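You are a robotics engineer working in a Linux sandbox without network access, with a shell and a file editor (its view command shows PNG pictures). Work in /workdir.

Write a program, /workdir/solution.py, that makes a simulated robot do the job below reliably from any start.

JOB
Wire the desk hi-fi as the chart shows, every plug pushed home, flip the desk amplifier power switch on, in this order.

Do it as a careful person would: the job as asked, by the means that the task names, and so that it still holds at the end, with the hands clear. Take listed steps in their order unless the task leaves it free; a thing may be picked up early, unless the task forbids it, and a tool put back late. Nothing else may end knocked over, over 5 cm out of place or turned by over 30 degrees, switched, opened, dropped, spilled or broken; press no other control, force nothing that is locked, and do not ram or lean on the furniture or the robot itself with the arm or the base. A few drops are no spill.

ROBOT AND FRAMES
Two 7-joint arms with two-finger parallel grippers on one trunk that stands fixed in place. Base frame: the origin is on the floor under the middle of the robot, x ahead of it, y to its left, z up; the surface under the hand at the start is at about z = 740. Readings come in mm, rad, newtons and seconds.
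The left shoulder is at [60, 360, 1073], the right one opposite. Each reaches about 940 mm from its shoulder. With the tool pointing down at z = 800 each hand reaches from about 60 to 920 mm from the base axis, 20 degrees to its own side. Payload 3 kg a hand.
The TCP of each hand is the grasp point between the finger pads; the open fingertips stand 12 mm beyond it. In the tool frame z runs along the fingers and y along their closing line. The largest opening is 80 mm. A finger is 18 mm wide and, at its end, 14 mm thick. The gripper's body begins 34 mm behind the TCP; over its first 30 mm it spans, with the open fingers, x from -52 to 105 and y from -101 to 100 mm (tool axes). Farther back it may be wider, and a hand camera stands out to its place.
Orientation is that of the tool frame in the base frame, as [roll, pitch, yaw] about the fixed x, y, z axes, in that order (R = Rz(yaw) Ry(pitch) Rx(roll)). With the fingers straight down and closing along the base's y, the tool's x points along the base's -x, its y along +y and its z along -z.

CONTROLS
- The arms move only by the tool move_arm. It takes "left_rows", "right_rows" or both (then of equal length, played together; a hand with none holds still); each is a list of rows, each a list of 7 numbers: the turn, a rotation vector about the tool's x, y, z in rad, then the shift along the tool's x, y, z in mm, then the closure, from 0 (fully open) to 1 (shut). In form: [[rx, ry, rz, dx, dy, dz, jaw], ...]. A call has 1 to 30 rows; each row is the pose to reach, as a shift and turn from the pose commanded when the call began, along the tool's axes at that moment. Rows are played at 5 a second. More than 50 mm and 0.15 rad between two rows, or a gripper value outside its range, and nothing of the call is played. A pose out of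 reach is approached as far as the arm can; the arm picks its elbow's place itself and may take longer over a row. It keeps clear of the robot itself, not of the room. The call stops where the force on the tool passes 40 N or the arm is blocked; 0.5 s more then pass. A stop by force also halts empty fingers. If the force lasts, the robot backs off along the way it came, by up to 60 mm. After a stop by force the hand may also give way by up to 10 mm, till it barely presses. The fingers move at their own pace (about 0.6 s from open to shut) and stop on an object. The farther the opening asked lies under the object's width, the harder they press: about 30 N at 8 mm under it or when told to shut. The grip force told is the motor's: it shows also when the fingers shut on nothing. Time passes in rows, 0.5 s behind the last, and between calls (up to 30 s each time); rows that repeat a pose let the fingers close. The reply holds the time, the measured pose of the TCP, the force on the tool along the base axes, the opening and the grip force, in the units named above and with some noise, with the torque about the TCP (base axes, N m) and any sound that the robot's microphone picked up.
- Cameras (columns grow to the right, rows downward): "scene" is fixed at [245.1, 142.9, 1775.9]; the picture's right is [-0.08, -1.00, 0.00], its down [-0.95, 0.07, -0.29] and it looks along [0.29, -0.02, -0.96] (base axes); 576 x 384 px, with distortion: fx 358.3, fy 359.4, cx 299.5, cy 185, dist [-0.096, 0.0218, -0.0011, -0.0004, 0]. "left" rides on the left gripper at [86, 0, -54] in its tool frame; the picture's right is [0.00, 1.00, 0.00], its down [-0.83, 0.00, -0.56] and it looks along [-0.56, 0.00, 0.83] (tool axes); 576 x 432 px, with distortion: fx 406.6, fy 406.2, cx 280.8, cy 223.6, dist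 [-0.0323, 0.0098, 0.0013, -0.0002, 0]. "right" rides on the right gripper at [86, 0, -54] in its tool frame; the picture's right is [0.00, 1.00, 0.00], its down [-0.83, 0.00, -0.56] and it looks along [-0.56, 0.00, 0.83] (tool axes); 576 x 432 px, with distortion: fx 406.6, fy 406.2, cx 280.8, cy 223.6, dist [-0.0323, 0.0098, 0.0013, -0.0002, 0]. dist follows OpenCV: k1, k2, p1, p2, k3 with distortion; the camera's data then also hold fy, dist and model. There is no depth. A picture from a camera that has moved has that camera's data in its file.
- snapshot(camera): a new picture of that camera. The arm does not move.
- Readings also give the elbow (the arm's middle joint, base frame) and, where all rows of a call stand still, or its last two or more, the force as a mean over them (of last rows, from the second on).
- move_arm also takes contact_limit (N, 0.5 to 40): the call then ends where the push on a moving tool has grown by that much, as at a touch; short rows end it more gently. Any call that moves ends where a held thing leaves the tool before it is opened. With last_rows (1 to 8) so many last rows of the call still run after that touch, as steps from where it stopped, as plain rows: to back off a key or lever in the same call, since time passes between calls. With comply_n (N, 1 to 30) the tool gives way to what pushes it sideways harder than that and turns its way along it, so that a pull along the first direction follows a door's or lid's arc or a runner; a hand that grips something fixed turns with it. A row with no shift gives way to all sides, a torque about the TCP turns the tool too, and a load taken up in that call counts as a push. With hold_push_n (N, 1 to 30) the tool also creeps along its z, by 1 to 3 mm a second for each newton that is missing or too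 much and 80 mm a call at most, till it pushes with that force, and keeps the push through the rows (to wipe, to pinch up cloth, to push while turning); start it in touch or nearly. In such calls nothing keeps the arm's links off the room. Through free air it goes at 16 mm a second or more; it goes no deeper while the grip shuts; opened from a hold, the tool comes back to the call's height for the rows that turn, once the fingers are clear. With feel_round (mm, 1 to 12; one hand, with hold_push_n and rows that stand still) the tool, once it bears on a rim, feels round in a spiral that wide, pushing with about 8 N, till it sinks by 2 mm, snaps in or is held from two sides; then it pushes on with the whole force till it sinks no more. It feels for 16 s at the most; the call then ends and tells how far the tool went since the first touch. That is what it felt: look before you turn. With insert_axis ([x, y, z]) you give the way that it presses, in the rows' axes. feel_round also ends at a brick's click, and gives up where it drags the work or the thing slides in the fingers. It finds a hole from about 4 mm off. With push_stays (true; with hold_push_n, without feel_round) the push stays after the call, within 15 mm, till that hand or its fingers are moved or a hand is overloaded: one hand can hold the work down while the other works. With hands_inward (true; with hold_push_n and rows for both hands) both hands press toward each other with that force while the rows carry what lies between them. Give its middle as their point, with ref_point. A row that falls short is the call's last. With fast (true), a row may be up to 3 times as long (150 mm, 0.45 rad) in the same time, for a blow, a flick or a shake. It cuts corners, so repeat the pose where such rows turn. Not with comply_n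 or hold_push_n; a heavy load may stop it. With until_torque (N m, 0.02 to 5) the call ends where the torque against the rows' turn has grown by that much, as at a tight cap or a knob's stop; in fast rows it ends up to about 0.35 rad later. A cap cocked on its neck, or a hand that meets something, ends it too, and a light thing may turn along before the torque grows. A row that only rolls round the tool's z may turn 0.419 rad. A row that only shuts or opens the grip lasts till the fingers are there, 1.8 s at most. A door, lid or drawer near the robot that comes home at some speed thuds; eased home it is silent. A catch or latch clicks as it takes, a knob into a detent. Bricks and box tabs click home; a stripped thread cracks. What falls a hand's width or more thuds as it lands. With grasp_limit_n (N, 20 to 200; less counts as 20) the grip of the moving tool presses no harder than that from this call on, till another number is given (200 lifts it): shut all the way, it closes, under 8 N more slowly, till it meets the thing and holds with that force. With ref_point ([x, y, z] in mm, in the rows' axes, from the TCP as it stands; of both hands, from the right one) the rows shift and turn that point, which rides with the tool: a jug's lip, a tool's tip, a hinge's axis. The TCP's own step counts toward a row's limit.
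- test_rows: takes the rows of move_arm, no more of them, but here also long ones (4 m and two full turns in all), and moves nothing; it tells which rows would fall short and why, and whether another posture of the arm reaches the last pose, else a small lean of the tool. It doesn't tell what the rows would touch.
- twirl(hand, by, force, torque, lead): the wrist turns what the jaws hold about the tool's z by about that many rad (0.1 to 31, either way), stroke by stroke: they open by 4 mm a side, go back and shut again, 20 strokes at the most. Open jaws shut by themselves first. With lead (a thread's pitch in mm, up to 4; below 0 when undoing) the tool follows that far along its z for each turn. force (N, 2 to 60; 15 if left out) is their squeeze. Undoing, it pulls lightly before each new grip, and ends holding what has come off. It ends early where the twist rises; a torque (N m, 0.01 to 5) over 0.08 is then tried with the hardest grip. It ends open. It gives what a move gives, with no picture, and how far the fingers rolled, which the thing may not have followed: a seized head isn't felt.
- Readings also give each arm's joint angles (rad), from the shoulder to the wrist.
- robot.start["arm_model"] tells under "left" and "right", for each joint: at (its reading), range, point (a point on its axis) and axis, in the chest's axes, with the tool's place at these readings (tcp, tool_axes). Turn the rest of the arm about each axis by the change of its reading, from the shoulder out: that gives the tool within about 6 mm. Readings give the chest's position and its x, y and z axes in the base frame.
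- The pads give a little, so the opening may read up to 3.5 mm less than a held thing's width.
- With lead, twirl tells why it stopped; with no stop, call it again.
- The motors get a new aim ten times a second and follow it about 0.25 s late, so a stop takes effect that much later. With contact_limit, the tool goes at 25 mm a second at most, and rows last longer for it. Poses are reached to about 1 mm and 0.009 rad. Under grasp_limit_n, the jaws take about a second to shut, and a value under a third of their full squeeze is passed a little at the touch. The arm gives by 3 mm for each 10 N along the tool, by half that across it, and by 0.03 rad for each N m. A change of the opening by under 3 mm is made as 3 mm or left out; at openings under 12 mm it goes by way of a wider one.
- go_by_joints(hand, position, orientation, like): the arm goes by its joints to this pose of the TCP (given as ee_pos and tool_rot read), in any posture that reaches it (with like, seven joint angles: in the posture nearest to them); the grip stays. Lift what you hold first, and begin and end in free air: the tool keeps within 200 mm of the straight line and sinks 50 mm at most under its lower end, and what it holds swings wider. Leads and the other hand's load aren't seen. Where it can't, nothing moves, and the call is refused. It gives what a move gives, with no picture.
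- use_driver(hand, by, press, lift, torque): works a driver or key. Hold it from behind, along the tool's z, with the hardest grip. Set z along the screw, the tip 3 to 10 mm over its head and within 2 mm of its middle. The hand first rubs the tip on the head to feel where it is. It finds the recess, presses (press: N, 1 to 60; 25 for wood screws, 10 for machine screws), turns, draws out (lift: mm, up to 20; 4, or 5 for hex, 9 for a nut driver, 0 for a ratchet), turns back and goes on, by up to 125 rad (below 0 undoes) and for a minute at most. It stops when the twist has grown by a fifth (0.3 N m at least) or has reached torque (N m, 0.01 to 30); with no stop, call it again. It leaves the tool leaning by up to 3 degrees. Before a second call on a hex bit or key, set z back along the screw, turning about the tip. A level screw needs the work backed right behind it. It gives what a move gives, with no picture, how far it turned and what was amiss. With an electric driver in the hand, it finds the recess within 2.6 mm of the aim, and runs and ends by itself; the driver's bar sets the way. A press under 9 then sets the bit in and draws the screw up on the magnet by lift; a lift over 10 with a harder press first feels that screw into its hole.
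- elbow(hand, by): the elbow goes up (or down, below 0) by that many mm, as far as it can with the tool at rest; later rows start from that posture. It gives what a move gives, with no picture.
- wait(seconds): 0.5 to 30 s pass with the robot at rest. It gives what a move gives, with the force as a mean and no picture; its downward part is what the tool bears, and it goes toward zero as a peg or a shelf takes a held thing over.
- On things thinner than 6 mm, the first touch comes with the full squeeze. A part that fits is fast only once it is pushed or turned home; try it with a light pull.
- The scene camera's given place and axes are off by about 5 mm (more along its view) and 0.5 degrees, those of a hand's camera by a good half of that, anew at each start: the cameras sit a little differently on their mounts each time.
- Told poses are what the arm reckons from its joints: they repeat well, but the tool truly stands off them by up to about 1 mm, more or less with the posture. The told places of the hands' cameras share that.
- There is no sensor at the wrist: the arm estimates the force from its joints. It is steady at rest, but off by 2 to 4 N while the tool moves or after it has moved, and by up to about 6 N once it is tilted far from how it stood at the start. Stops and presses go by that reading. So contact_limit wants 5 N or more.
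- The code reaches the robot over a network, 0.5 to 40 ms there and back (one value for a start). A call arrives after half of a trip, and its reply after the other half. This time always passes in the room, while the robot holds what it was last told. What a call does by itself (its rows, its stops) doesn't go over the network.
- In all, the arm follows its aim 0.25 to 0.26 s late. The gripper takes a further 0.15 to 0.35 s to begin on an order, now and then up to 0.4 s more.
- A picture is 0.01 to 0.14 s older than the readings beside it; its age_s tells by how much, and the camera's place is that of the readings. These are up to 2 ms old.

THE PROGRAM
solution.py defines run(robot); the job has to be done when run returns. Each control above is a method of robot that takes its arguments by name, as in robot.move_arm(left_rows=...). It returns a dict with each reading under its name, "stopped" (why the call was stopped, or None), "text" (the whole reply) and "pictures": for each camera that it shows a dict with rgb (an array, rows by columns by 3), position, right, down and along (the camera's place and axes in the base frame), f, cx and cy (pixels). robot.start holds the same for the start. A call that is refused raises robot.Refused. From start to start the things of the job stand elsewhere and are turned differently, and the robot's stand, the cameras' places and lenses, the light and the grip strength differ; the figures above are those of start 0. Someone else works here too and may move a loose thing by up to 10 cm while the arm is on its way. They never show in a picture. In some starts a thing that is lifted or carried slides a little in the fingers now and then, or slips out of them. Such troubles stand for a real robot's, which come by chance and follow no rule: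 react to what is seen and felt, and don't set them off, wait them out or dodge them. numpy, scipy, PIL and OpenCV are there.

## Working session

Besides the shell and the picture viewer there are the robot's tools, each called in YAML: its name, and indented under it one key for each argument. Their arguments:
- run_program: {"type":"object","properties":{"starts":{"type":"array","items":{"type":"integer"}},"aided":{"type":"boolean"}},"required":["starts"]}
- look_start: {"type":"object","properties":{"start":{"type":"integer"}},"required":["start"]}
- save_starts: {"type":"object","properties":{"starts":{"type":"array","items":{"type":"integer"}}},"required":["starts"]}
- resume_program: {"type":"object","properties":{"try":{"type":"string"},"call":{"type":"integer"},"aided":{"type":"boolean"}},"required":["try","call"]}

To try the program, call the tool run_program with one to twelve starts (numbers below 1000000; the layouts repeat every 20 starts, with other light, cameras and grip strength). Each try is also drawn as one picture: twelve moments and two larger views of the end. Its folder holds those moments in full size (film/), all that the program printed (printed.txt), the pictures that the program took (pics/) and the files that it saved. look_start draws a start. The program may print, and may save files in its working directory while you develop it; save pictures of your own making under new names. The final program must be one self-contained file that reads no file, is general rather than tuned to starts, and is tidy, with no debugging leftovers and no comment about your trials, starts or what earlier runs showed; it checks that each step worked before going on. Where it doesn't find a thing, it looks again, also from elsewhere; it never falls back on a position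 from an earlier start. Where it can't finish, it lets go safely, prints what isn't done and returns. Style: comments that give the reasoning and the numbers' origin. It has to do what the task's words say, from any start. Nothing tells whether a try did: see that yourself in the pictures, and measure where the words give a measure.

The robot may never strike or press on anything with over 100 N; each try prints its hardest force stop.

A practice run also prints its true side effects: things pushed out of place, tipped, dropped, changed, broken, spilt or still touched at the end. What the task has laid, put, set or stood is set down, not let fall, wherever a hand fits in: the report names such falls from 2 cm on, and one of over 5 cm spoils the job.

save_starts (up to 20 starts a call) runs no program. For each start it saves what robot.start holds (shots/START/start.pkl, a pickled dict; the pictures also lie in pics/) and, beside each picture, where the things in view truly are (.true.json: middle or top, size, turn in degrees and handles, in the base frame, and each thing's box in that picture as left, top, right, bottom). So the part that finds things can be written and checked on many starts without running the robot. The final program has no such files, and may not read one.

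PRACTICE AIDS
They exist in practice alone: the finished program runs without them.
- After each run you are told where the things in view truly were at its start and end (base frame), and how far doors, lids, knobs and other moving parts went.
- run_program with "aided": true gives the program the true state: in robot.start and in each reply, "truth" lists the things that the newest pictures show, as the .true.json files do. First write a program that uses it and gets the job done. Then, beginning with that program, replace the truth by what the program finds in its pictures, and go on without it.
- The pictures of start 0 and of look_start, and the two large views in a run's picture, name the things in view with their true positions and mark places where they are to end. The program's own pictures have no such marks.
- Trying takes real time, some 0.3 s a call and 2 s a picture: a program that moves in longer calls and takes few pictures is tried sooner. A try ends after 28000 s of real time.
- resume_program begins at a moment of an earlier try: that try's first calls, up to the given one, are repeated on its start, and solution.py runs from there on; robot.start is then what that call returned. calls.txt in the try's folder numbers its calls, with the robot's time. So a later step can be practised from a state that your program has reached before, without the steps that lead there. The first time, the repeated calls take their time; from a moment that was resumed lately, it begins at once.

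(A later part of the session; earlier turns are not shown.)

View /workdir/view/a.png

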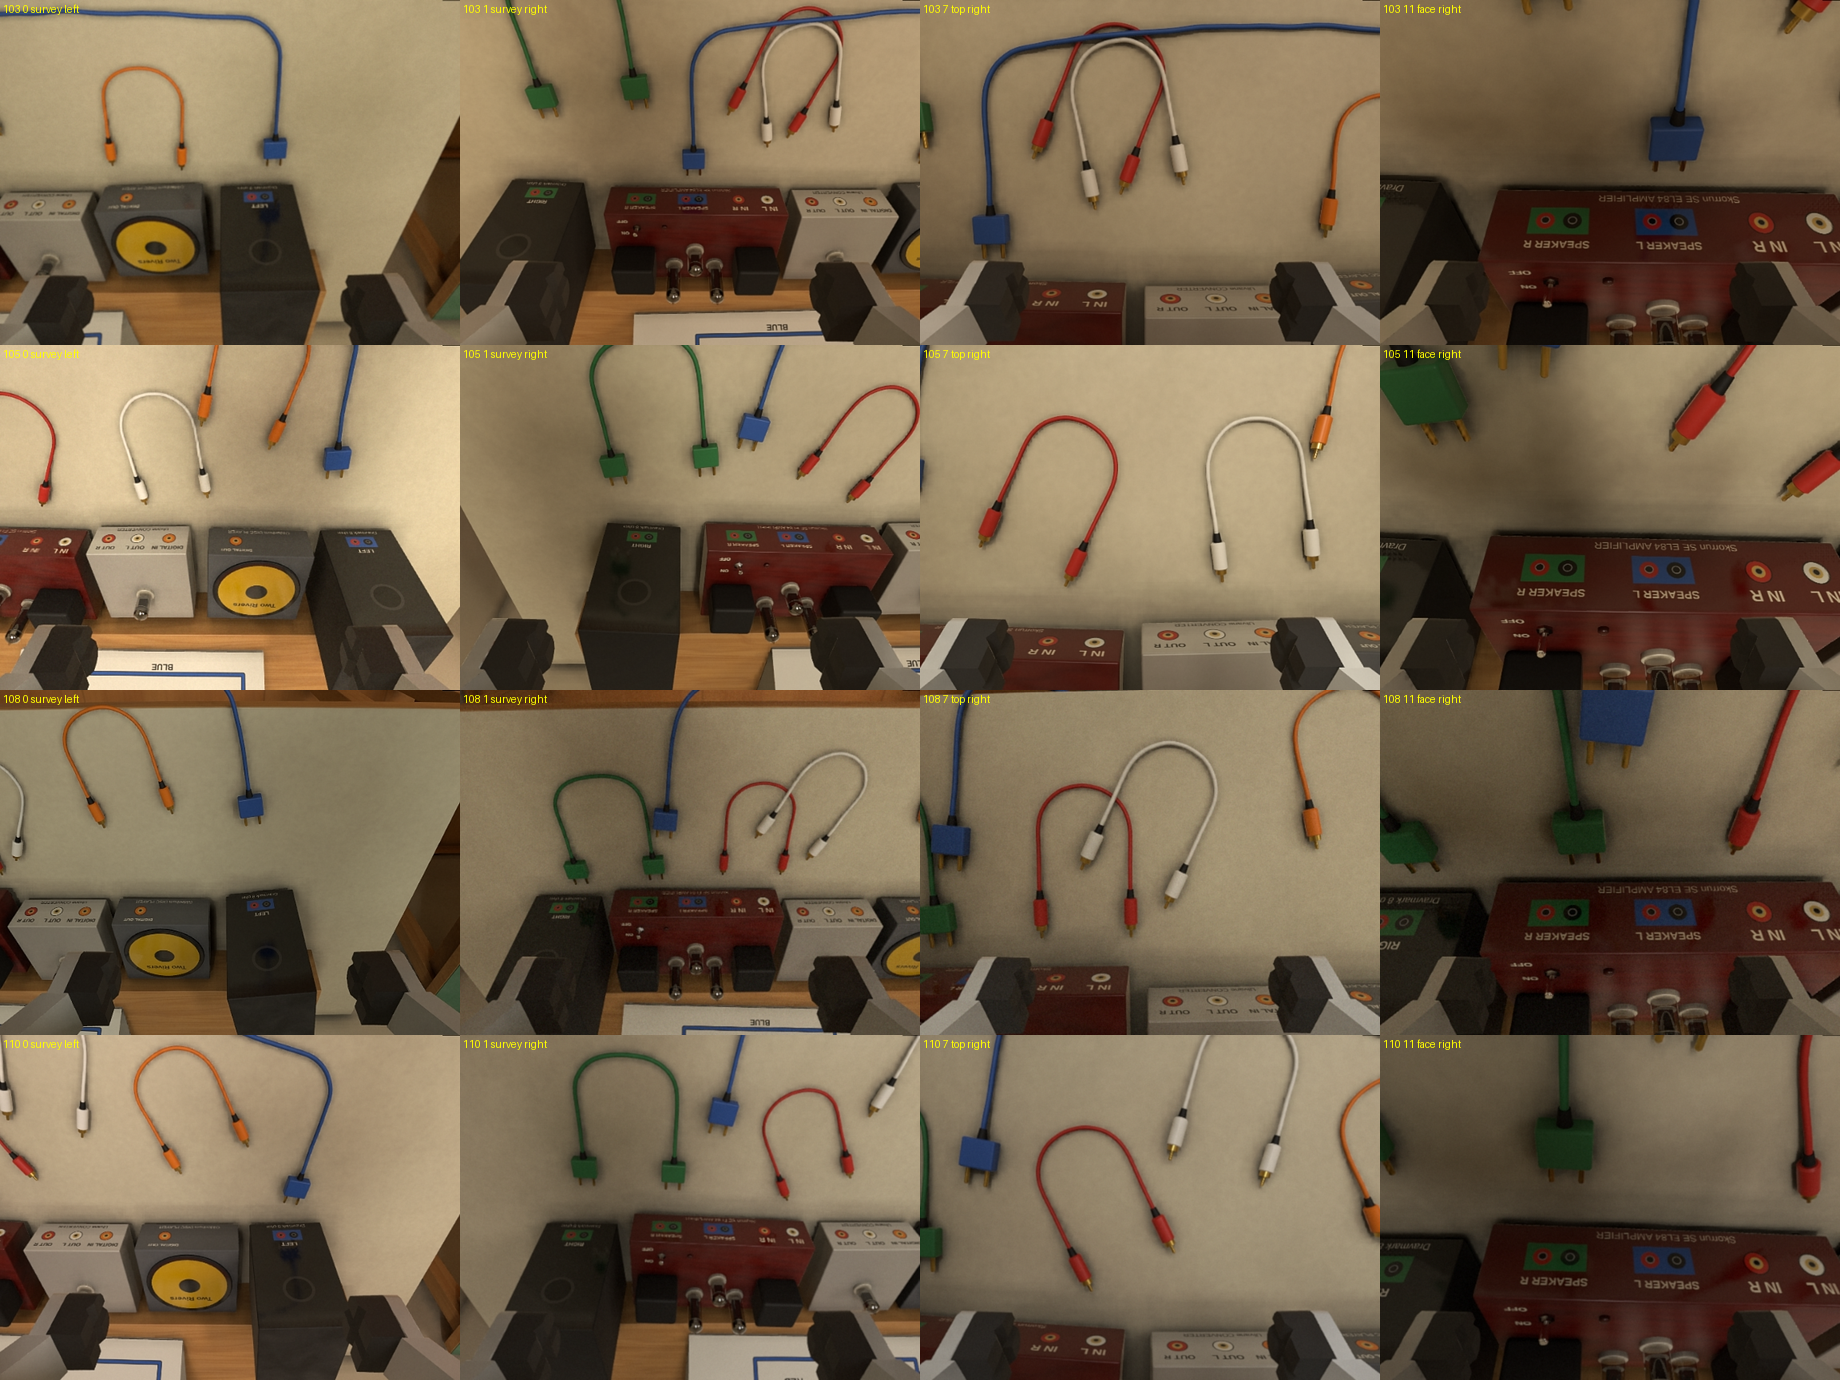

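```bash
cd /workdir; ls -la . dev runs view | head -120; cat dev/base.py
```

```text
.:
total 40
drwxr-xr-x  8 agent agent 4096 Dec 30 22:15 .
drwxr-xr-x 22 root  root  4096 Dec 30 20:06 ..
drwxr-xr-x  2 agent agent 4096 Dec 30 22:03 dev
drwxr-xr-x  2 agent agent 4096 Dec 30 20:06 pics
drwxr-xr-x 20 agent agent 4096 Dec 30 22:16 runs
drwxr-xr-x 22 agent agent 4096 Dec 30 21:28 shots
-rw-r--r--  1 agent agent 4095 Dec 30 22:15 solution.py
drwxr-xr-x  3 agent agent 4096 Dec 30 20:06 start0
drwxr-xr-x  2 agent agent 4096 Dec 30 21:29 view

dev:
total 56
drwxr-xr-x 2 agent agent  4096 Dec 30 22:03 .
drwxr-xr-x 8 agent agent  4096 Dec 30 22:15 ..
-rw-r--r-- 1 agent agent  2507 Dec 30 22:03 ba.py
-rw-r--r-- 1 agent agent  2927 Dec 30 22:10 base.py
-rw-r--r-- 1 agent agent   763 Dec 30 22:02 cal.pkl
-rw-r--r-- 1 agent agent  4103 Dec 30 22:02 cal.py
-rw-r--r-- 1 agent agent  1623 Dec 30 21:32 geo.py
-rw-r--r-- 1 agent agent   772 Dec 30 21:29 mont.py
-rw-r--r-- 1 agent agent 17898 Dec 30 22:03 obs.pkl

runs:
total 80
drwxr-xr-x 20 agent agent 4096 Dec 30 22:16 .
drwxr-xr-x  8 agent agent 4096 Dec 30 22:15 ..
drwxr-xr-x  3 agent agent 4096 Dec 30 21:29 002_start1
drwxr-xr-x  4 agent agent 4096 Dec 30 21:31 003_start0
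drwxr-xr-x  4 agent agent 4096 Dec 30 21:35 004_start0
drwxr-xr-x  4 agent agent 4096 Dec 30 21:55 005_start0
drwxr-xr-x  4 agent agent 4096 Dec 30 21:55 005_start13
drwxr-xr-x  4 agent agent 4096 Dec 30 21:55 005_start15
drwxr-xr-x  4 agent agent 4096 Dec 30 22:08 006_start0
drwxr-xr-x  4 agent agent 4096 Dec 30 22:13 007_start0
drwxr-xr-x  4 agent agent 4096 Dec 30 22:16 008_start101
drwxr-xr-x  4 agent agent 4096 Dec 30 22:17 008_start102
drwxr-xr-x  4 agent agent 4096 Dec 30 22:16 008_start103
drwxr-xr-x  4 agent agent 4096 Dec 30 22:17 008_start104
drwxr-xr-x  4 agent agent 4096 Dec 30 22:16 008_start105
drwxr-xr-x  4 agent agent 4096 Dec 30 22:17 008_start106
drwxr-xr-x  4 agent agent 4096 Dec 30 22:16 008_start107
drwxr-xr-x  4 agent agent 4096 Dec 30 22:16 008_start108
drwxr-xr-x  4 agent agent 4096 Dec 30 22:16 008_start109
drwxr-xr-x  4 agent agent 4096 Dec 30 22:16 008_start110

view:
total 9200
drwxr-xr-x 2 agent agent    4096 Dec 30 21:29 .
drwxr-xr-x 8 agent agent    4096 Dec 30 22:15 ..
-rw-r--r-- 1 agent agent 3105065 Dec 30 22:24 a.png
-rw-r--r-- 1 agent agent 2802136 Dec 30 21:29 s_a.png
-rw-r--r-- 1 agent agent 3494268 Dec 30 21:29 s_b.png
import numpy as np, cv2, pickle, time, json
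from scipy.spatial.transform import Rotation as Rot
def Rrpy(r): return Rot.from_euler('xyz', r).as_matrix()
def tool(heading=0., tilt=0., flip=False, roll=0.):
    """heading: direction (deg) of 'forward'; tilt: fingers point forward by this (deg)."""
    R = np.diag([-1., 1., -1.])
    if flip: R = np.diag([1., -1., -1.])
    R = Rot.from_euler('y', -tilt, degrees=True).as_matrix() @ R
    R = Rot.from_euler('x', roll, degrees=True).as_matrix() @ R
    return Rot.from_euler('z', heading, degrees=True).as_matrix() @ R
class Bot:
    def __init__(s, robot):
        s.r = robot; s.last = robot.start; s.n = 0; s.log=[]
        s.jaw = {h: 1 - s.last[h+'_opening']/80 for h in ('left','right')}
    def pose(s, h):
        return np.array(s.last[h+'_ee_pos'], float), Rrpy(s.last[h+'_tool_rot'])
    def rows(s, h, p, R, jaw=None, step=45, astep=0.13, n=None):
        p0, R0 = s.pose(h)
        d = R0.T @ (np.array(p, float) - p0); w = Rot.from_matrix(R0.T @ R).as_rotvec()
        need = int(max(1, np.ceil(np.linalg.norm(d)/step), np.ceil(np.linalg.norm(w)/astep)))
        n = n or need
        j = s.jaw[h] if jaw is None else jaw
        return [[*map(float, w*k/n), *map(float, d*k/n), float(np.clip(j,0,1))] for k in range(1, n+1)]
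    def go(s, h, p, R, jaw=None, step=45, **kw):
        for it in range(4):
            rows = s.rows(h, p, R, jaw, step)
            if jaw is not None: s.jaw[h] = jaw
            more = len(rows) > 30
            s.last = s.r.move_arm(**{h+'_rows': rows[:30]}, **kw)
            if not more or s.last['stopped']: break
        p1, R1 = s.pose(h)
        if getattr(s,'quiet',False) and (kw or np.linalg.norm(p1-p)<3 and not s.last['stopped']): return s.last
        print('go', h, np.round(p,1), 'err', np.round(p1-p,1), round(float(np.linalg.norm(Rot.from_matrix(R.T@R1).as_rotvec())),4), 'F', s.last[h+'_ft_force'], 'open', s.last[h+'_opening'], s.last['stopped'], 't', s.last['time'], list(s.last.get('pictures',{})), 'q', s.last[h+'_joint angles'])
        return s.last
    def snap(s, cam, tag=''):
        r = s.r.snapshot(camera=cam); s.last = {**s.last, **r}
        s.log.append((tag, cam, dict(s.last)))
        return r['pictures'][cam]
    def dump(s):
        pickle.dump(s.log, open('log.pkl','wb'))
def dvec(a): return np.array([np.cos(np.radians(a)), np.sin(np.radians(a)), 0.])
def jaw(mm): return 1 - mm/80
def show(b, h, tag=''):
    r=b.last; print('  ',tag, r[h+'_ee_pos'], 'F', r[h+'_ft_force'], 'T', r[h+'_wrist_torque'], 'open', r[h+'_opening'], r[h+'_grasp_force'], str(r['stopped'])[:60], 't', r['time'])
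    extra=[l for l in r['text'].split('\n') if not l.startswith(('left','right','chest','time','stopped'))]
    if extra: print('     ', extra)
def truth(b, word):
    for t in b.last.get('truth', []):
        if word in t['name']: print('      T', t['name'], t['centre'], t.get('yaw'), t.get('tilt'))
```

```bash
cd /workdir; cat dev/geo.py; cat dev/cal.py; cat dev/ba.py; cat dev/mont.py; cat solution.py | tail -60
```

```text
import numpy as np, cv2
def KD(c):
    return np.array([[c['f'],0,c['cx']],[0,c.get('fy',c['f']),c['cy']],[0,0,1.]]), np.array(c.get('dist',[0]*5),float)
def axes(c): return np.array([c['right'],c['down'],c['along']],float)
def proj(c,P):
    P=np.atleast_2d(np.array(P,float)); K,D=KD(c)
    Q=(P-np.array(c['position']))@axes(c).T
    return cv2.projectPoints(Q,np.zeros(3),np.zeros(3),K,D)[0][:,0]
def rays(c,uv):
    K,D=KD(c); uv=np.atleast_2d(np.array(uv,float))
    n=cv2.undistortPoints(uv[:,None],K,D)[:,0]
    return np.c_[n,np.ones(len(n))]@axes(c)
def hit(c,uv,p0,nrm):
    r=rays(c,uv); o=np.array(c['position'],float)
    t=((np.array(p0)-o)@nrm)/(r@nrm)
    return o+t[:,None]*r
def ortho(c,origin,ex,ey,xr,yr,res):
    xs=np.arange(xr[0],xr[1],res); ys=np.arange(yr[0],yr[1],res)
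    X,Y=np.meshgrid(xs,ys)
    P=np.array(origin,float)+X[...,None]*np.array(ex,float)+Y[...,None]*np.array(ey,float)
    uv=proj(c,P.reshape(-1,3)).reshape(*X.shape,2).astype(np.float32)
    return cv2.remap(c['rgb'],uv[...,0],uv[...,1],cv2.INTER_CUBIC)
def grid(im,xr,yr,res,step=10):
    im=im.copy()
    for x in range(int(np.ceil(xr[0]/step))*step,int(xr[1]),step):
        u=int(round((x-xr[0])/res)); ov=im.copy(); cv2.line(ov,(u,0),(u,im.shape[0]),(0,255,255),1); im=cv2.addWeighted(ov,.3,im,.7,0); cv2.putText(im,str(x),(u+1,10),0,.35,(255,255,0),1)
    for y in range(int(np.ceil(yr[0]/step))*step,int(yr[1]),step):
        v=int(round((y-yr[0])/res)); ov=im.copy(); cv2.line(ov,(0,v),(im.shape[1],v),(0,255,255),1); im=cv2.addWeighted(ov,.3,im,.7,0); cv2.putText(im,str(y),(0,v-1),0,.35,(255,255,0),1)
    return im
import sys; sys.path.insert(0,'/workdir/dev')
from geo import *; from base import *
from scipy.optimize import least_squares
from scipy.ndimage import map_coordinates
A=np.arcsin(.5627)
CAM_P=np.array([86.,0,-54]); CAM_R=np.array([[0,1,0],[-np.cos(A),0,-np.sin(A)],[-np.sin(A),0,np.cos(A)]])
def pj(c,Q):
    x,y=Q[...,0]/Q[...,2],Q[...,1]/Q[...,2]; k1,k2,p1,p2,k3=c['dist']; r2=x*x+y*y; g=1+r2*(k1+r2*(k2+r2*k3))
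    return np.stack([c['f']*(x*g+2*p1*x*y+p2*(r2+2*x*x))+c['cx'], c['fy']*(y*g+p1*(r2+2*y*y)+2*p2*x*y)+c['cy']],-1)
def mount(v): return CAM_P+v[:3], CAM_R@Rot.from_rotvec(v[3:]).as_matrix().T
def pt(c,v,P):
    p,R=mount(v); return pj(c,(P-p)@R.T)
G0=np.array([8.2,10.5, 9.5,9.5, 8.7,8.7, 12.2,-8.75, 0.0])
def model(w,g):
    segs=[((g[0],1.5,g[1]),(g[0],8,g[1])),((8.75,g[2],8.5),(8.75,g[3],-4.5)),((7,g[4],-5.7),(-6,g[5],-5.7)),((-8.75,7,-5.7),(-8.75,1.5,-5.7)),
          ((g[7],g[8],-4.5),(g[7],g[8],0.)),((g[7],g[8],5.5),(g[7],g[8],9)),((-5.5,g[8],g[6]),(-3,g[8],g[6]))]
    P=[];T=[];C=[];I=[]
    for sg in(-1,1):
        for i,(a,b) in enumerate(segs):
            a=np.array(a,float);b=np.array(b,float)
            for t in np.linspace(0,1,8 if i<4 else 3):
                P.append(((a+(b-a)*t)+[0,w/2,0])*[1,sg,1]);T.append((b-a)*[1,sg,1]/np.linalg.norm(b-a));C.append([0,sg*(w/2+4),3]);I.append(i)
    return np.array(P),np.array(T),np.array(C),np.array(I)
def normals(c,v,P,T,C):
    u=pt(c,v,P); t=pt(c,v,P+T*.1)-u; n=np.c_[t[:,1],-t[:,0]]; n/=np.linalg.norm(n,axis=1)[:,None]
    n*=np.sign(((u-pt(c,v,C))*n).sum(1))[:,None]
    return u,n
def samp(g,uv): return map_coordinates(g,[uv[...,1],uv[...,0]],order=1,cval=np.nan)
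def edges(g,u,n,k):
    s=np.arange(-k,k+.01,.1)
    q=u[:,None]+s[None,:,None]*n[:,None]
    d=samp(g,q+n[:,None]*1.)-samp(g,q-n[:,None]*1.); d=np.nan_to_num(d,nan=-1)
    j=d.argmax(1); m=d.max(1); w=np.clip(d-.6*m[:,None],0,None)*(np.abs(s[None]-s[j][:,None])<2.5)
    off=(w*s).sum(1)/(w.sum(1)+1e-9)
    return u+off[:,None]*n,(m>6)&(j>0)&(j<len(s)-1)&(u[:,1]<427)
def gray(c): return cv2.GaussianBlur(c['rgb'].astype(np.float32).mean(2),(0,0),.8)
def coarse(c,w,g):
    P,T,C,I=model(w,g); im=np.log(gray(c)+10); _,n=normals(c,np.zeros(6),P,T,C)
    r=np.arange(-10,10.1,.5); D=np.stack(np.meshgrid(np.arange(-12,12.1,1.),r,r),-1).reshape(-1,3)
    D=D[:,:1]*CAM_R[2]+D[:,1:2]*CAM_R[0]+D[:,2:]*CAM_R[1]
    u=pj(c,(P[None]-CAM_P-D[:,None])@CAM_R.T)
    sc=np.nan_to_num(np.clip(samp(im,u+2*n)-samp(im,u-2*n),-.5,.5)).mean(1)
    return np.r_[D[sc.argmax()],0,0,0],sc.max()
SIG=np.array([3,3,3,.005,.005,.005])
if __name__=='__main__':
    cams={}
    for s in (0,15,13):
        L=pickle.load(open(f'runs/005_start{s}/log.pkl','rb'))
        for t,h,r in L:
            if t[0]=='o': cams.setdefault((s,h),[]).append((r['pictures'][h],r[h+'_opening']))
    keys=list(cams); V=np.array([coarse(*cams[k][0],G0)[0] for k in keys]); g=G0.copy()
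    for it,kk in enumerate((5,3,2,2)):
        obs=[]
        for i,k in enumerate(keys):
            for c,w in cams[k]:
                P,T,C,I=model(w,g); u,n=normals(c,V[i],P,T,C); e,ok=edges(gray(c),u,n,kk)
                if w<60: ok&=I<4
                obs.append((i,c,w,e,n,ok,I))
        def res(x,parts=False):
            g=x[:9];V=x[9:].reshape(-1,6)
            o=[(((pt(c,V[i],model(w,g)[0])-e)*n).sum(1))[ok]/.3 for i,c,w,e,n,ok,I in obs]
            if parts: return o
            return np.concatenate(o+[(V/SIG).ravel(),(g-G0)/1.5])
        r=least_squares(res,np.r_[g,V.ravel()],loss='soft_l1',x_scale=np.r_[np.ones(9),np.tile(SIG,len(V))],max_nfev=12); g=r.x[:9];V=r.x[9:].reshape(-1,6)
    print('g',g.round(2))
    for k,v in zip(keys,V): print(k,v[:3].round(2),np.degrees(v[3:]).round(2))
    o=res(r.x,True); I=np.concatenate([x[6][x[5]] for x in obs]); W=np.concatenate([np.full(x[5].sum(),round(x[2])) for x in obs]); o=np.concatenate(o)*.3
    for i in range(7): print(i,[(w,round(float(np.median(o[(I==i)&(W==w)])),2),round(float(np.std(o[(I==i)&(W==w)])),2)) for w in (80,50,20) if ((I==i)&(W==w)).any()])
    pickle.dump((g,dict(zip(keys,V))),open('dev/cal.pkl','wb'))
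import sys; sys.path.insert(0,'/workdir/dev')
from cal import *
g,V=pickle.load(open('dev/cal.pkl','rb'))
def fixed(c,h,st,v):
    c0=st['pictures'][h]; p0=np.array(st[h+'_ee_pos']); R0=Rrpy(st[h+'_tool_rot'])
    Mp=R0.T@(c0['position']-p0); MR=axes(c0)@R0
    R=axes(c).T@MR; p=c['position']-R@Mp
    mp,mR=mount(v); ax=mR@R.T
    return {**c,'position':p+R@mp,'right':ax[0],'down':ax[1],'along':ax[2]}
SOCK={'desk amplifier':[(105,'p'),(63,'p'),(-5,'b'),(-80,'b')],'desk converter':[(45,'p'),(0,'p'),(-42,'p')],'desk disc player':[(-30,'p')],'left desk speaker':[(0,'b')],'right desk speaker':[(0,'b')]}
def centre(c,P,e,kind):
    res=.2; im=ortho(c,P,e,[0,0,1],(-32,32),(-22,22),res).astype(np.float32); im=cv2.GaussianBlur(im,(0,0),2)
    gx=cv2.Sobel(im,cv2.CV_32F,1,0); gy=cv2.Sobel(im,cv2.CV_32F,0,1)
    a=np.linspace(0,2*np.pi,48,endpoint=False); cs=[(0,2.25),(0,5),(0,8.5)] if kind=='p' else [(-9.5,6.5),(9.5,6.5)]
    def sc(d):
        t=0
        for o,r in cs:
            u=(32+d[0]+o+r*np.cos(a))/res; v=(22+d[1]+r*np.sin(a))/res
            q=np.stack([map_coordinates(gx[...,k],[v,u],order=1)*np.cos(a)+map_coordinates(gy[...,k],[v,u],order=1)*np.sin(a) for k in range(3)],1)
            t+=np.linalg.norm(q.mean(0))
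        return t
    best=max(((x,y) for x in np.arange(-6,6.1,1) for y in np.arange(-5,5.1,1)),key=sc)
    from scipy.optimize import minimize
    d=minimize(lambda d:-sc(d),best,method='Nelder-Mead',options=dict(xatol=.01,fatol=1,initial_simplex=np.array(best)+[[0,0],[.4,0],[0,.4]])).x
    return P+d[0]*e+[0,0,d[1]]
if __name__=='__main__':
  out=[]
  for s in (0,15,13):
    L=pickle.load(open(f'runs/005_start{s}/log.pkl','rb')); st=pickle.load(open(f'shots/{s}/start.pkl','rb'))
    T={x['name']:x for t,h,r in L for x in r['truth']}
    for t,h,r in L:
        if t not in('face','near','side'): continue
        c=fixed(r['pictures'][h],h,st,V[s,h]); line=[]
        for n,ss in SOCK.items():
            if n not in T: continue
            f=dvec(T[n]['yaw']+90); e=dvec(T[n]['yaw']+180); O=np.array(T[n]['centre'])-75*f; O[2]=777
            for o,k in ss:
                P=O+o*e; u=proj(c,P)[0]
                if not(60<u[0]<516 and 30<u[1]<310) or (P-c['position'])@c['along']<50: continue
                Q=centre(c,P,e,k); line.append(f"{n[-9:]}{o}: {(Q-O)@e:.1f} {Q[2]:.1f}"); out.append((s,h,t,n,o,proj(c,Q)[0],r['pictures'][h],P))
        print(s,h,t,' | '.join(line))
  for o in out: o[6].pop('rgb',None)
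  pickle.dump(out,open('dev/obs.pkl','wb'))
import sys, numpy as np
from PIL import Image, ImageDraw
def mont(files, cols, out, scale=1.0, labels=None):
    ims=[Image.open(f).convert('RGB') if isinstance(f,str) else Image.fromarray(f) for f in files]
    ims=[i.resize((int(i.width*scale),int(i.height*scale)),Image.LANCZOS) for i in ims]
    w=max(i.width for i in ims);h=max(i.height for i in ims)
    rows=(len(ims)+cols-1)//cols
    M=Image.new('RGB',(w*cols,h*rows))
    for k,i in enumerate(ims):
        M.paste(i,((k%cols)*w,(k//cols)*h))
        d=ImageDraw.Draw(M); d.text(((k%cols)*w+3,(k//cols)*h+3),str(labels[k] if labels else k),fill=(255,255,0))
    M.save(out)
if __name__=='__main__':
    mont(sys.argv[4:],int(sys.argv[2]),sys.argv[1],float(sys.argv[3]),[f.split('/')[-1] for f in sys.argv[4:]])
class Bot:
    def __init__(s, robot):
        s.r = robot; s.last = robot.start; s.n = 0; s.log=[]
        s.jaw = {h: 1 - s.last[h+'_opening']/80 for h in ('left','right')}
    def pose(s, h):
        return np.array(s.last[h+'_ee_pos'], float), Rrpy(s.last[h+'_tool_rot'])
    def rows(s, h, p, R, jaw=None, step=45, astep=0.13, n=None):
        p0, R0 = s.pose(h)
        d = R0.T @ (np.array(p, float) - p0); w = Rot.from_matrix(R0.T @ R).as_rotvec()
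        need = int(max(1, np.ceil(np.linalg.norm(d)/step), np.ceil(np.linalg.norm(w)/astep)))
        n = n or need
        j = s.jaw[h] if jaw is None else jaw
        return [[*map(float, w*k/n), *map(float, d*k/n), float(np.clip(j,0,1))] for k in range(1, n+1)]
    def go(s, h, p, R, jaw=None, step=45, **kw):
        for it in range(4):
            rows = s.rows(h, p, R, jaw, step)
            if jaw is not None: s.jaw[h] = jaw
            more = len(rows) > 30
            s.last = s.r.move_arm(**{h+'_rows': rows[:30]}, **kw)
            if not more or s.last['stopped']: break
        p1, R1 = s.pose(h)
        if getattr(s,'quiet',False) and (kw or np.linalg.norm(p1-p)<3 and not s.last['stopped']): return s.last
        print('go', h, np.round(p,1), 'err', np.round(p1-p,1), round(float(np.linalg.norm(Rot.from_matrix(R.T@R1).as_rotvec())),4), 'F', s.last[h+'_ft_force'], 'open', s.last[h+'_opening'], s.last['stopped'], 't', s.last['time'], list(s.last.get('pictures',{})), 'q', s.last[h+'_joint angles'])
        return s.last
    def snap(s, cam, tag=''):
        r = s.r.snapshot(camera=cam); s.last = {**s.last, **r}
        s.log.append((tag, cam, dict(s.last)))
        return r['pictures'][cam]
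    def dump(s):
        pickle.dump(s.log, open('log.pkl','wb'))
def dvec(a): return np.array([np.cos(np.radians(a)), np.sin(np.radians(a)), 0.])
def jaw(mm): return 1 - mm/80
def show(b, h, tag=''):
    r=b.last; print('  ',tag, r[h+'_ee_pos'], 'F', r[h+'_ft_force'], 'T', r[h+'_wrist_torque'], 'open', r[h+'_opening'], r[h+'_grasp_force'], str(r['stopped'])[:60], 't', r['time'])
    extra=[l for l in r['text'].split('\n') if not l.startswith(('left','right','chest','time','stopped'))]
    if extra: print('     ', extra)
def truth(b, word):
    for t in b.last.get('truth', []):
        if word in t['name']: print('      T', t['name'], t['centre'], t.get('yaw'), t.get('tilt'))
def run(robot):
    b = Bot(robot); b.quiet=True
    sw=[t for t in robot.start['truth'] if 'switch' in t['name']][0]['pivot']
    fx=sw[0]-27; ay=sw[1]+85
    def both(pl,pr,R,tag):
        def need(h,p):
            p0,R0=b.pose(h); return max(np.linalg.norm(np.array(p)-p0)/45, Rot.from_matrix(R0.T@R).magnitude()/.12)
        n=int(np.ceil(max(need('left',pl),need('right',pr),1)))
        l=b.rows('left',pl,R,n=n); r=b.rows('right',pr,R,n=n)
        b.last=robot.move_arm(left_rows=l+l[-1:]*2,right_rows=r+r[-1:]*2)
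        if b.last['stopped']: print(tag,b.last['stopped'])
        print(tag,b.last['left_elbow'],b.last['right_elbow'])
        if tag: b.snap('left',tag); b.snap('right',tag)
    both([410,300,1080],[410,-200,1080],tool(0,5),'survey')
    both([fx-200,ay+400,900],[fx-200,ay-100,900],tool(0,-30),'cal')
    both([fx-85,ay+450,970],[fx-85,ay-130,970],tool(0,-28),'top')
    both([fx-85,ay+560,970],[fx-85,ay+150,970],tool(0,-28),'top')
    both([fx-95,ay+535,870],[fx-95,ay+80,870],tool(0,15),'face')
    both([fx-95,ay+350,870],[fx-95,ay-45,870],tool(0,15),'face')
    both([fx-95,ay+218,870],[fx-95,ay-215,870],tool(0,15),'face')
    b.dump()
```

View /workdir/view/a.png

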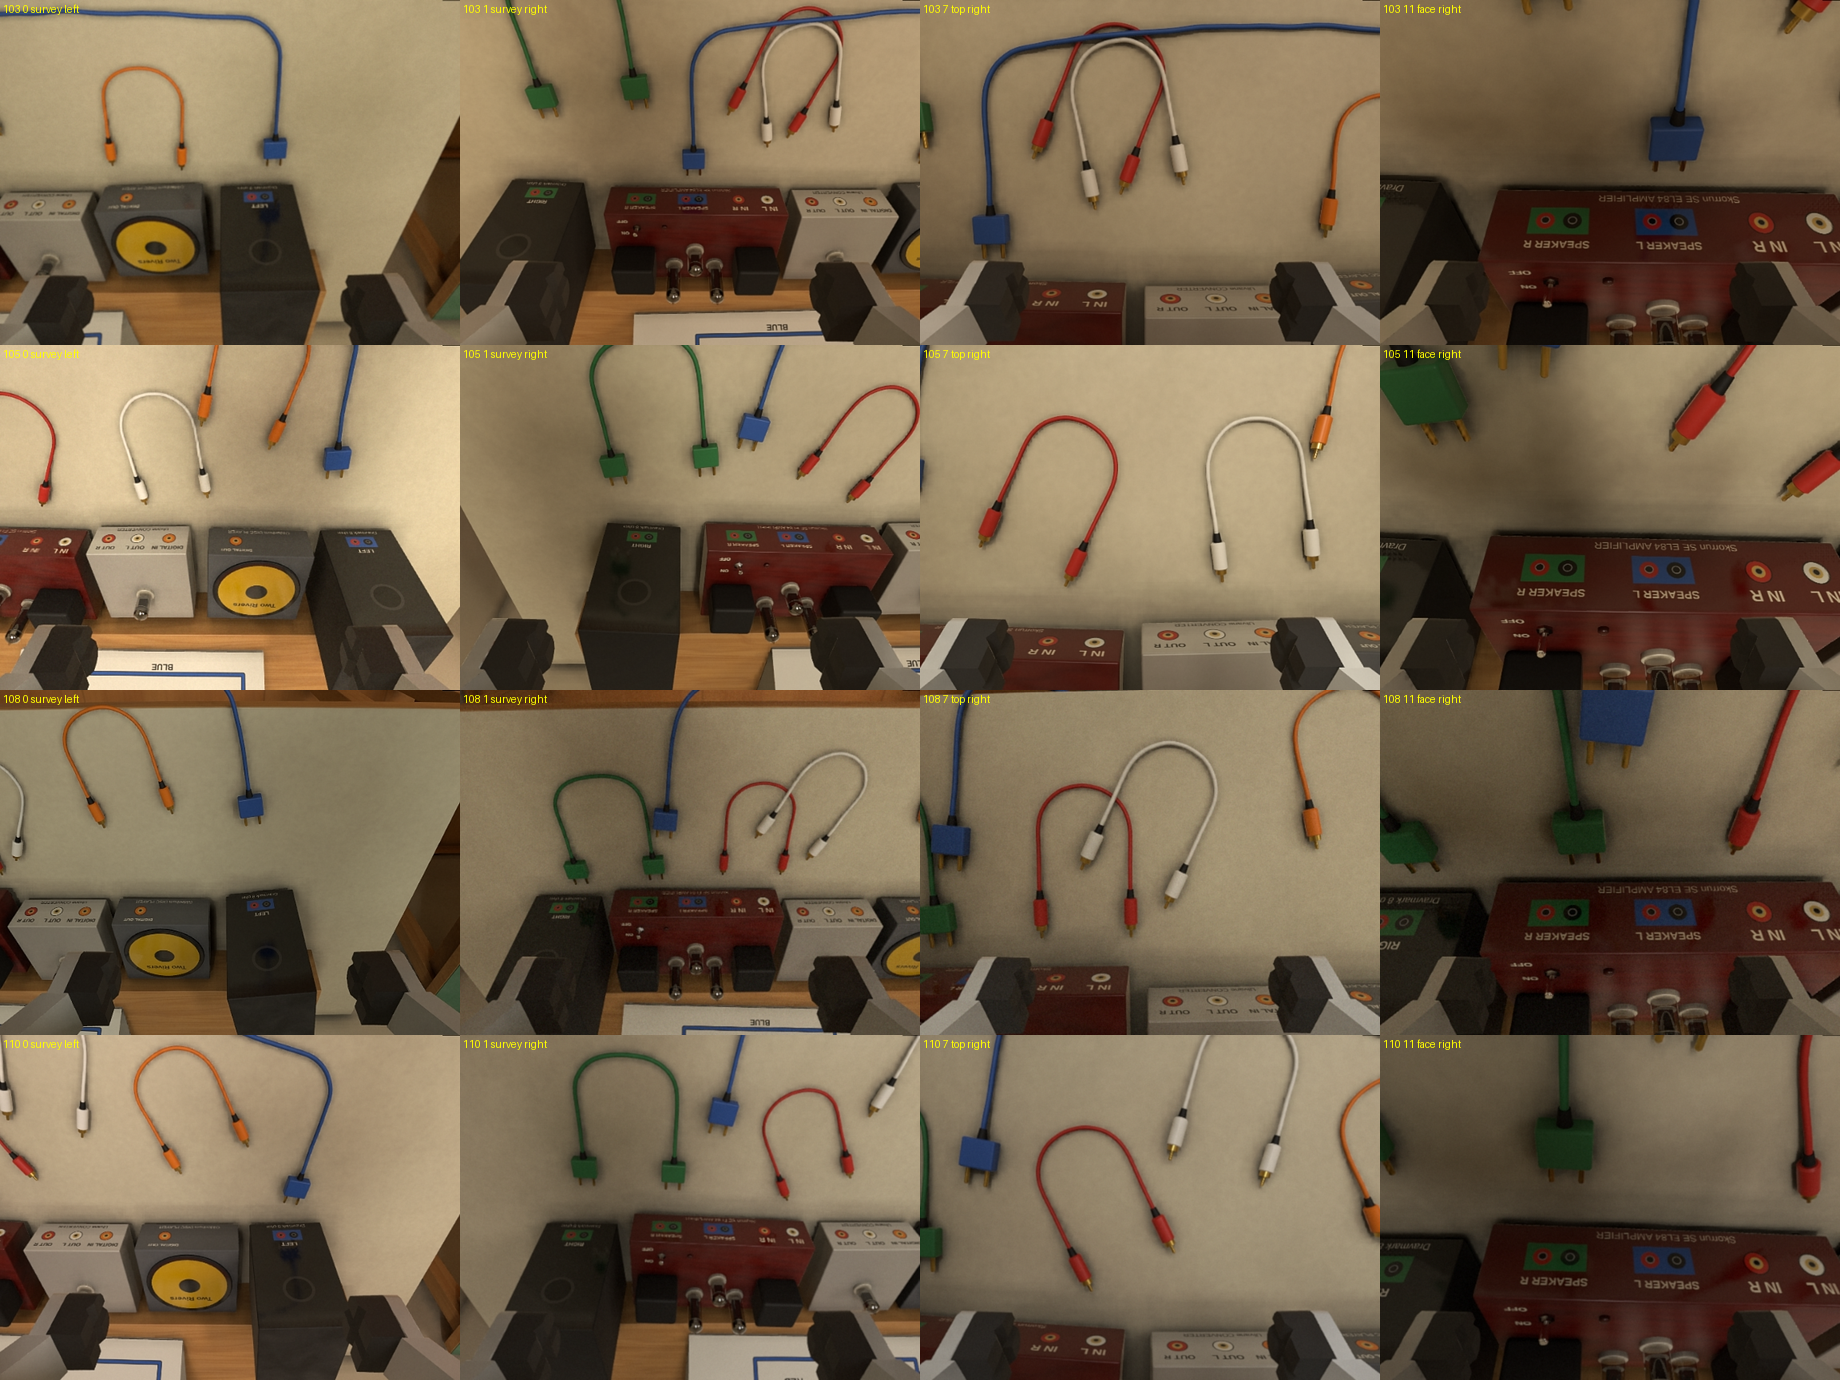

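View /workdir/start0/pics/000_scene.png

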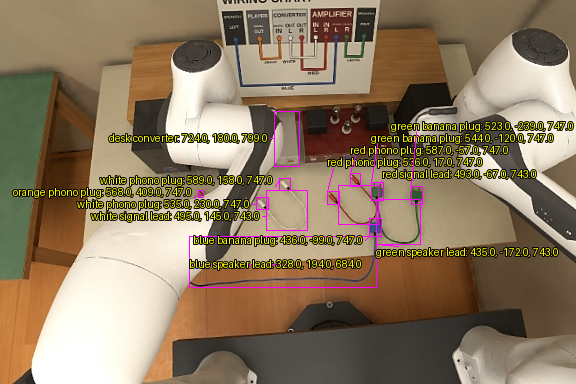

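```bash
cd /workdir; python3 -c "
import pickle,json
L=pickle.load(open('runs/008_start103/log.pkl','rb'))
for t in L[0][2]['truth']: print(t)
print(L[0][2]['text'])
print({k:v for k,v in L[0][2]['pictures']['left'].items() if k!='rgb'})
"; ls runs/008_start103 runs/008_start103/pics | head -30
```

```text
{'name': 'orange digital lead', 'centre': [500.0, 200.0, 743.0], 'corners': [[469.0, 166.0, 742.0], [554.0, 145.0, 747.0], [563.0, 244.0, 747.0], [476.0, 239.0, 742.0]], 'top_z': 747.0}
{'name': 'orange phono plug', 'centre': [585.0, 242.0, 747.0], 'size': [14.0, 14.0, 49.0], 'yaw': -95.0, 'tilt': 90, 'foot_top_z': [740.0, 754.0]}
{'name': 'orange phono plug', 'centre': [576.0, 143.0, 747.0], 'size': [14.0, 14.0, 49.0], 'yaw': -95.0, 'tilt': 90, 'foot_top_z': [740.0, 754.0]}
{'name': 'white signal lead', 'centre': [455.0, -66.0, 745.0], 'corners': [[418.0, -38.0, 746.0], [429.0, -100.0, 742.0], [526.0, -96.0, 747.0], [502.0, -10.0, 748.0]], 'top_z': 748.0}
{'name': 'white phono plug', 'centre': [524.0, -6.0, 747.0], 'size': [14.0, 14.0, 49.0], 'yaw': -79.0, 'tilt': 88, 'foot_top_z': [739.0, 755.0]}
{'name': 'white phono plug', 'centre': [548.0, -92.0, 747.0], 'size': [14.0, 14.0, 49.0], 'yaw': -79.0, 'tilt': 90, 'foot_top_z': [740.0, 754.0]}
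{'name': 'red signal lead', 'centre': [440.0, -66.0, 743.0], 'corners': [[398.0, -84.0, 742.0], [478.0, -129.0, 747.0], [513.0, -47.0, 747.0], [423.0, -25.0, 742.0]], 'top_z': 747.0}
{'name': 'red phono plug', 'centre': [534.0, -55.0, 747.0], 'size': [14.0, 14.0, 49.0], 'yaw': -110.0, 'tilt': 90, 'foot_top_z': [740.0, 754.0]}
{'name': 'red phono plug', 'centre': [499.0, -138.0, 747.0], 'size': [14.0, 14.0, 49.0], 'yaw': -112.0, 'tilt': 90, 'foot_top_z': [740.0, 754.0]}
{'name': 'blue speaker lead', 'centre': [434.0, 85.0, 744.0], 'corners': [[417.0, 353.0, 743.0], [435.0, -184.0, 743.0], [569.0, -192.0, 747.0], [550.0, 373.0, 747.0]], 'top_z': 747.0}
{'name': 'blue banana plug', 'centre': [575.0, 374.0, 747.0], 'size': [32.0, 14.0, 54.0], 'yaw': -88.0, 'tilt': 90, 'foot_top_z': [740.0, 754.0]}
{'name': 'blue banana plug', 'centre': [594.0, -191.0, 747.0], 'size': [32.0, 14.0, 54.0], 'yaw': -89.0, 'tilt': 90, 'foot_top_z': [740.0, 754.0]}
{'name': 'green speaker lead', 'centre': [393.0, -333.0, 743.0], 'corners': [[352.0, -291.0, 742.0], [366.0, -384.0, 743.0], [472.0, -386.0, 747.0], [460.0, -266.0, 747.0]], 'top_z': 747.0}
{'name': 'green banana plug', 'centre': [485.0, -264.0, 747.0], 'size': [32.0, 14.0, 54.0], 'yaw': -85.0, 'tilt': 90, 'foot_top_z': [740.0, 754.0]}
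{'name': 'green banana plug', 'centre': [496.0, -383.0, 747.0], 'size': [32.0, 14.0, 54.0], 'yaw': -85.0, 'tilt': 90, 'foot_top_z': [740.0, 754.0]}
{'name': 'desk amplifier power switch', 'centre': [666.0, -273.0, 820.0], 'handles': [[664.0, -273.0, 824.0]], 'moves': 'turns', 'axis': [0.01, 1.0, 0.0], 'pivot': [669.0, -273.0, 810.0], 'now': -0.0, 'shut_open': [0.0, 36.0]}
taken
{'position': array([ 319.7,  301.2, 1126.6]), 'right': array([4.8e-03, 1.0e+00, 1.0e-04]), 'down': array([ 0.7781, -0.0037,  0.6281]), 'along': array([ 0.6281, -0.003 , -0.7781]), 'f': 406.6, 'cx': 280.8, 'cy': 223.6, 'fy': 406.2, 'dist': array([-0.0323,  0.0098,  0.0013, -0.0002,  0.    ]), 'model': 'radial', 'age_s': 0.02}
runs/008_start103:
calls.txt
film
film.png
log.pkl
pics
printed.txt
solution.py

runs/008_start103/pics:
000_left.json
000_left.png
000_right.json
000_right.png
000_scene.json
000_scene.png
002_left.json
002_left.png
003_right.json
003_right.png
005_left.json
005_left.png
006_right.json
006_right.png
009_left.json
009_left.png
010_right.json
010_right.png
012_left.json
012_left.png
```

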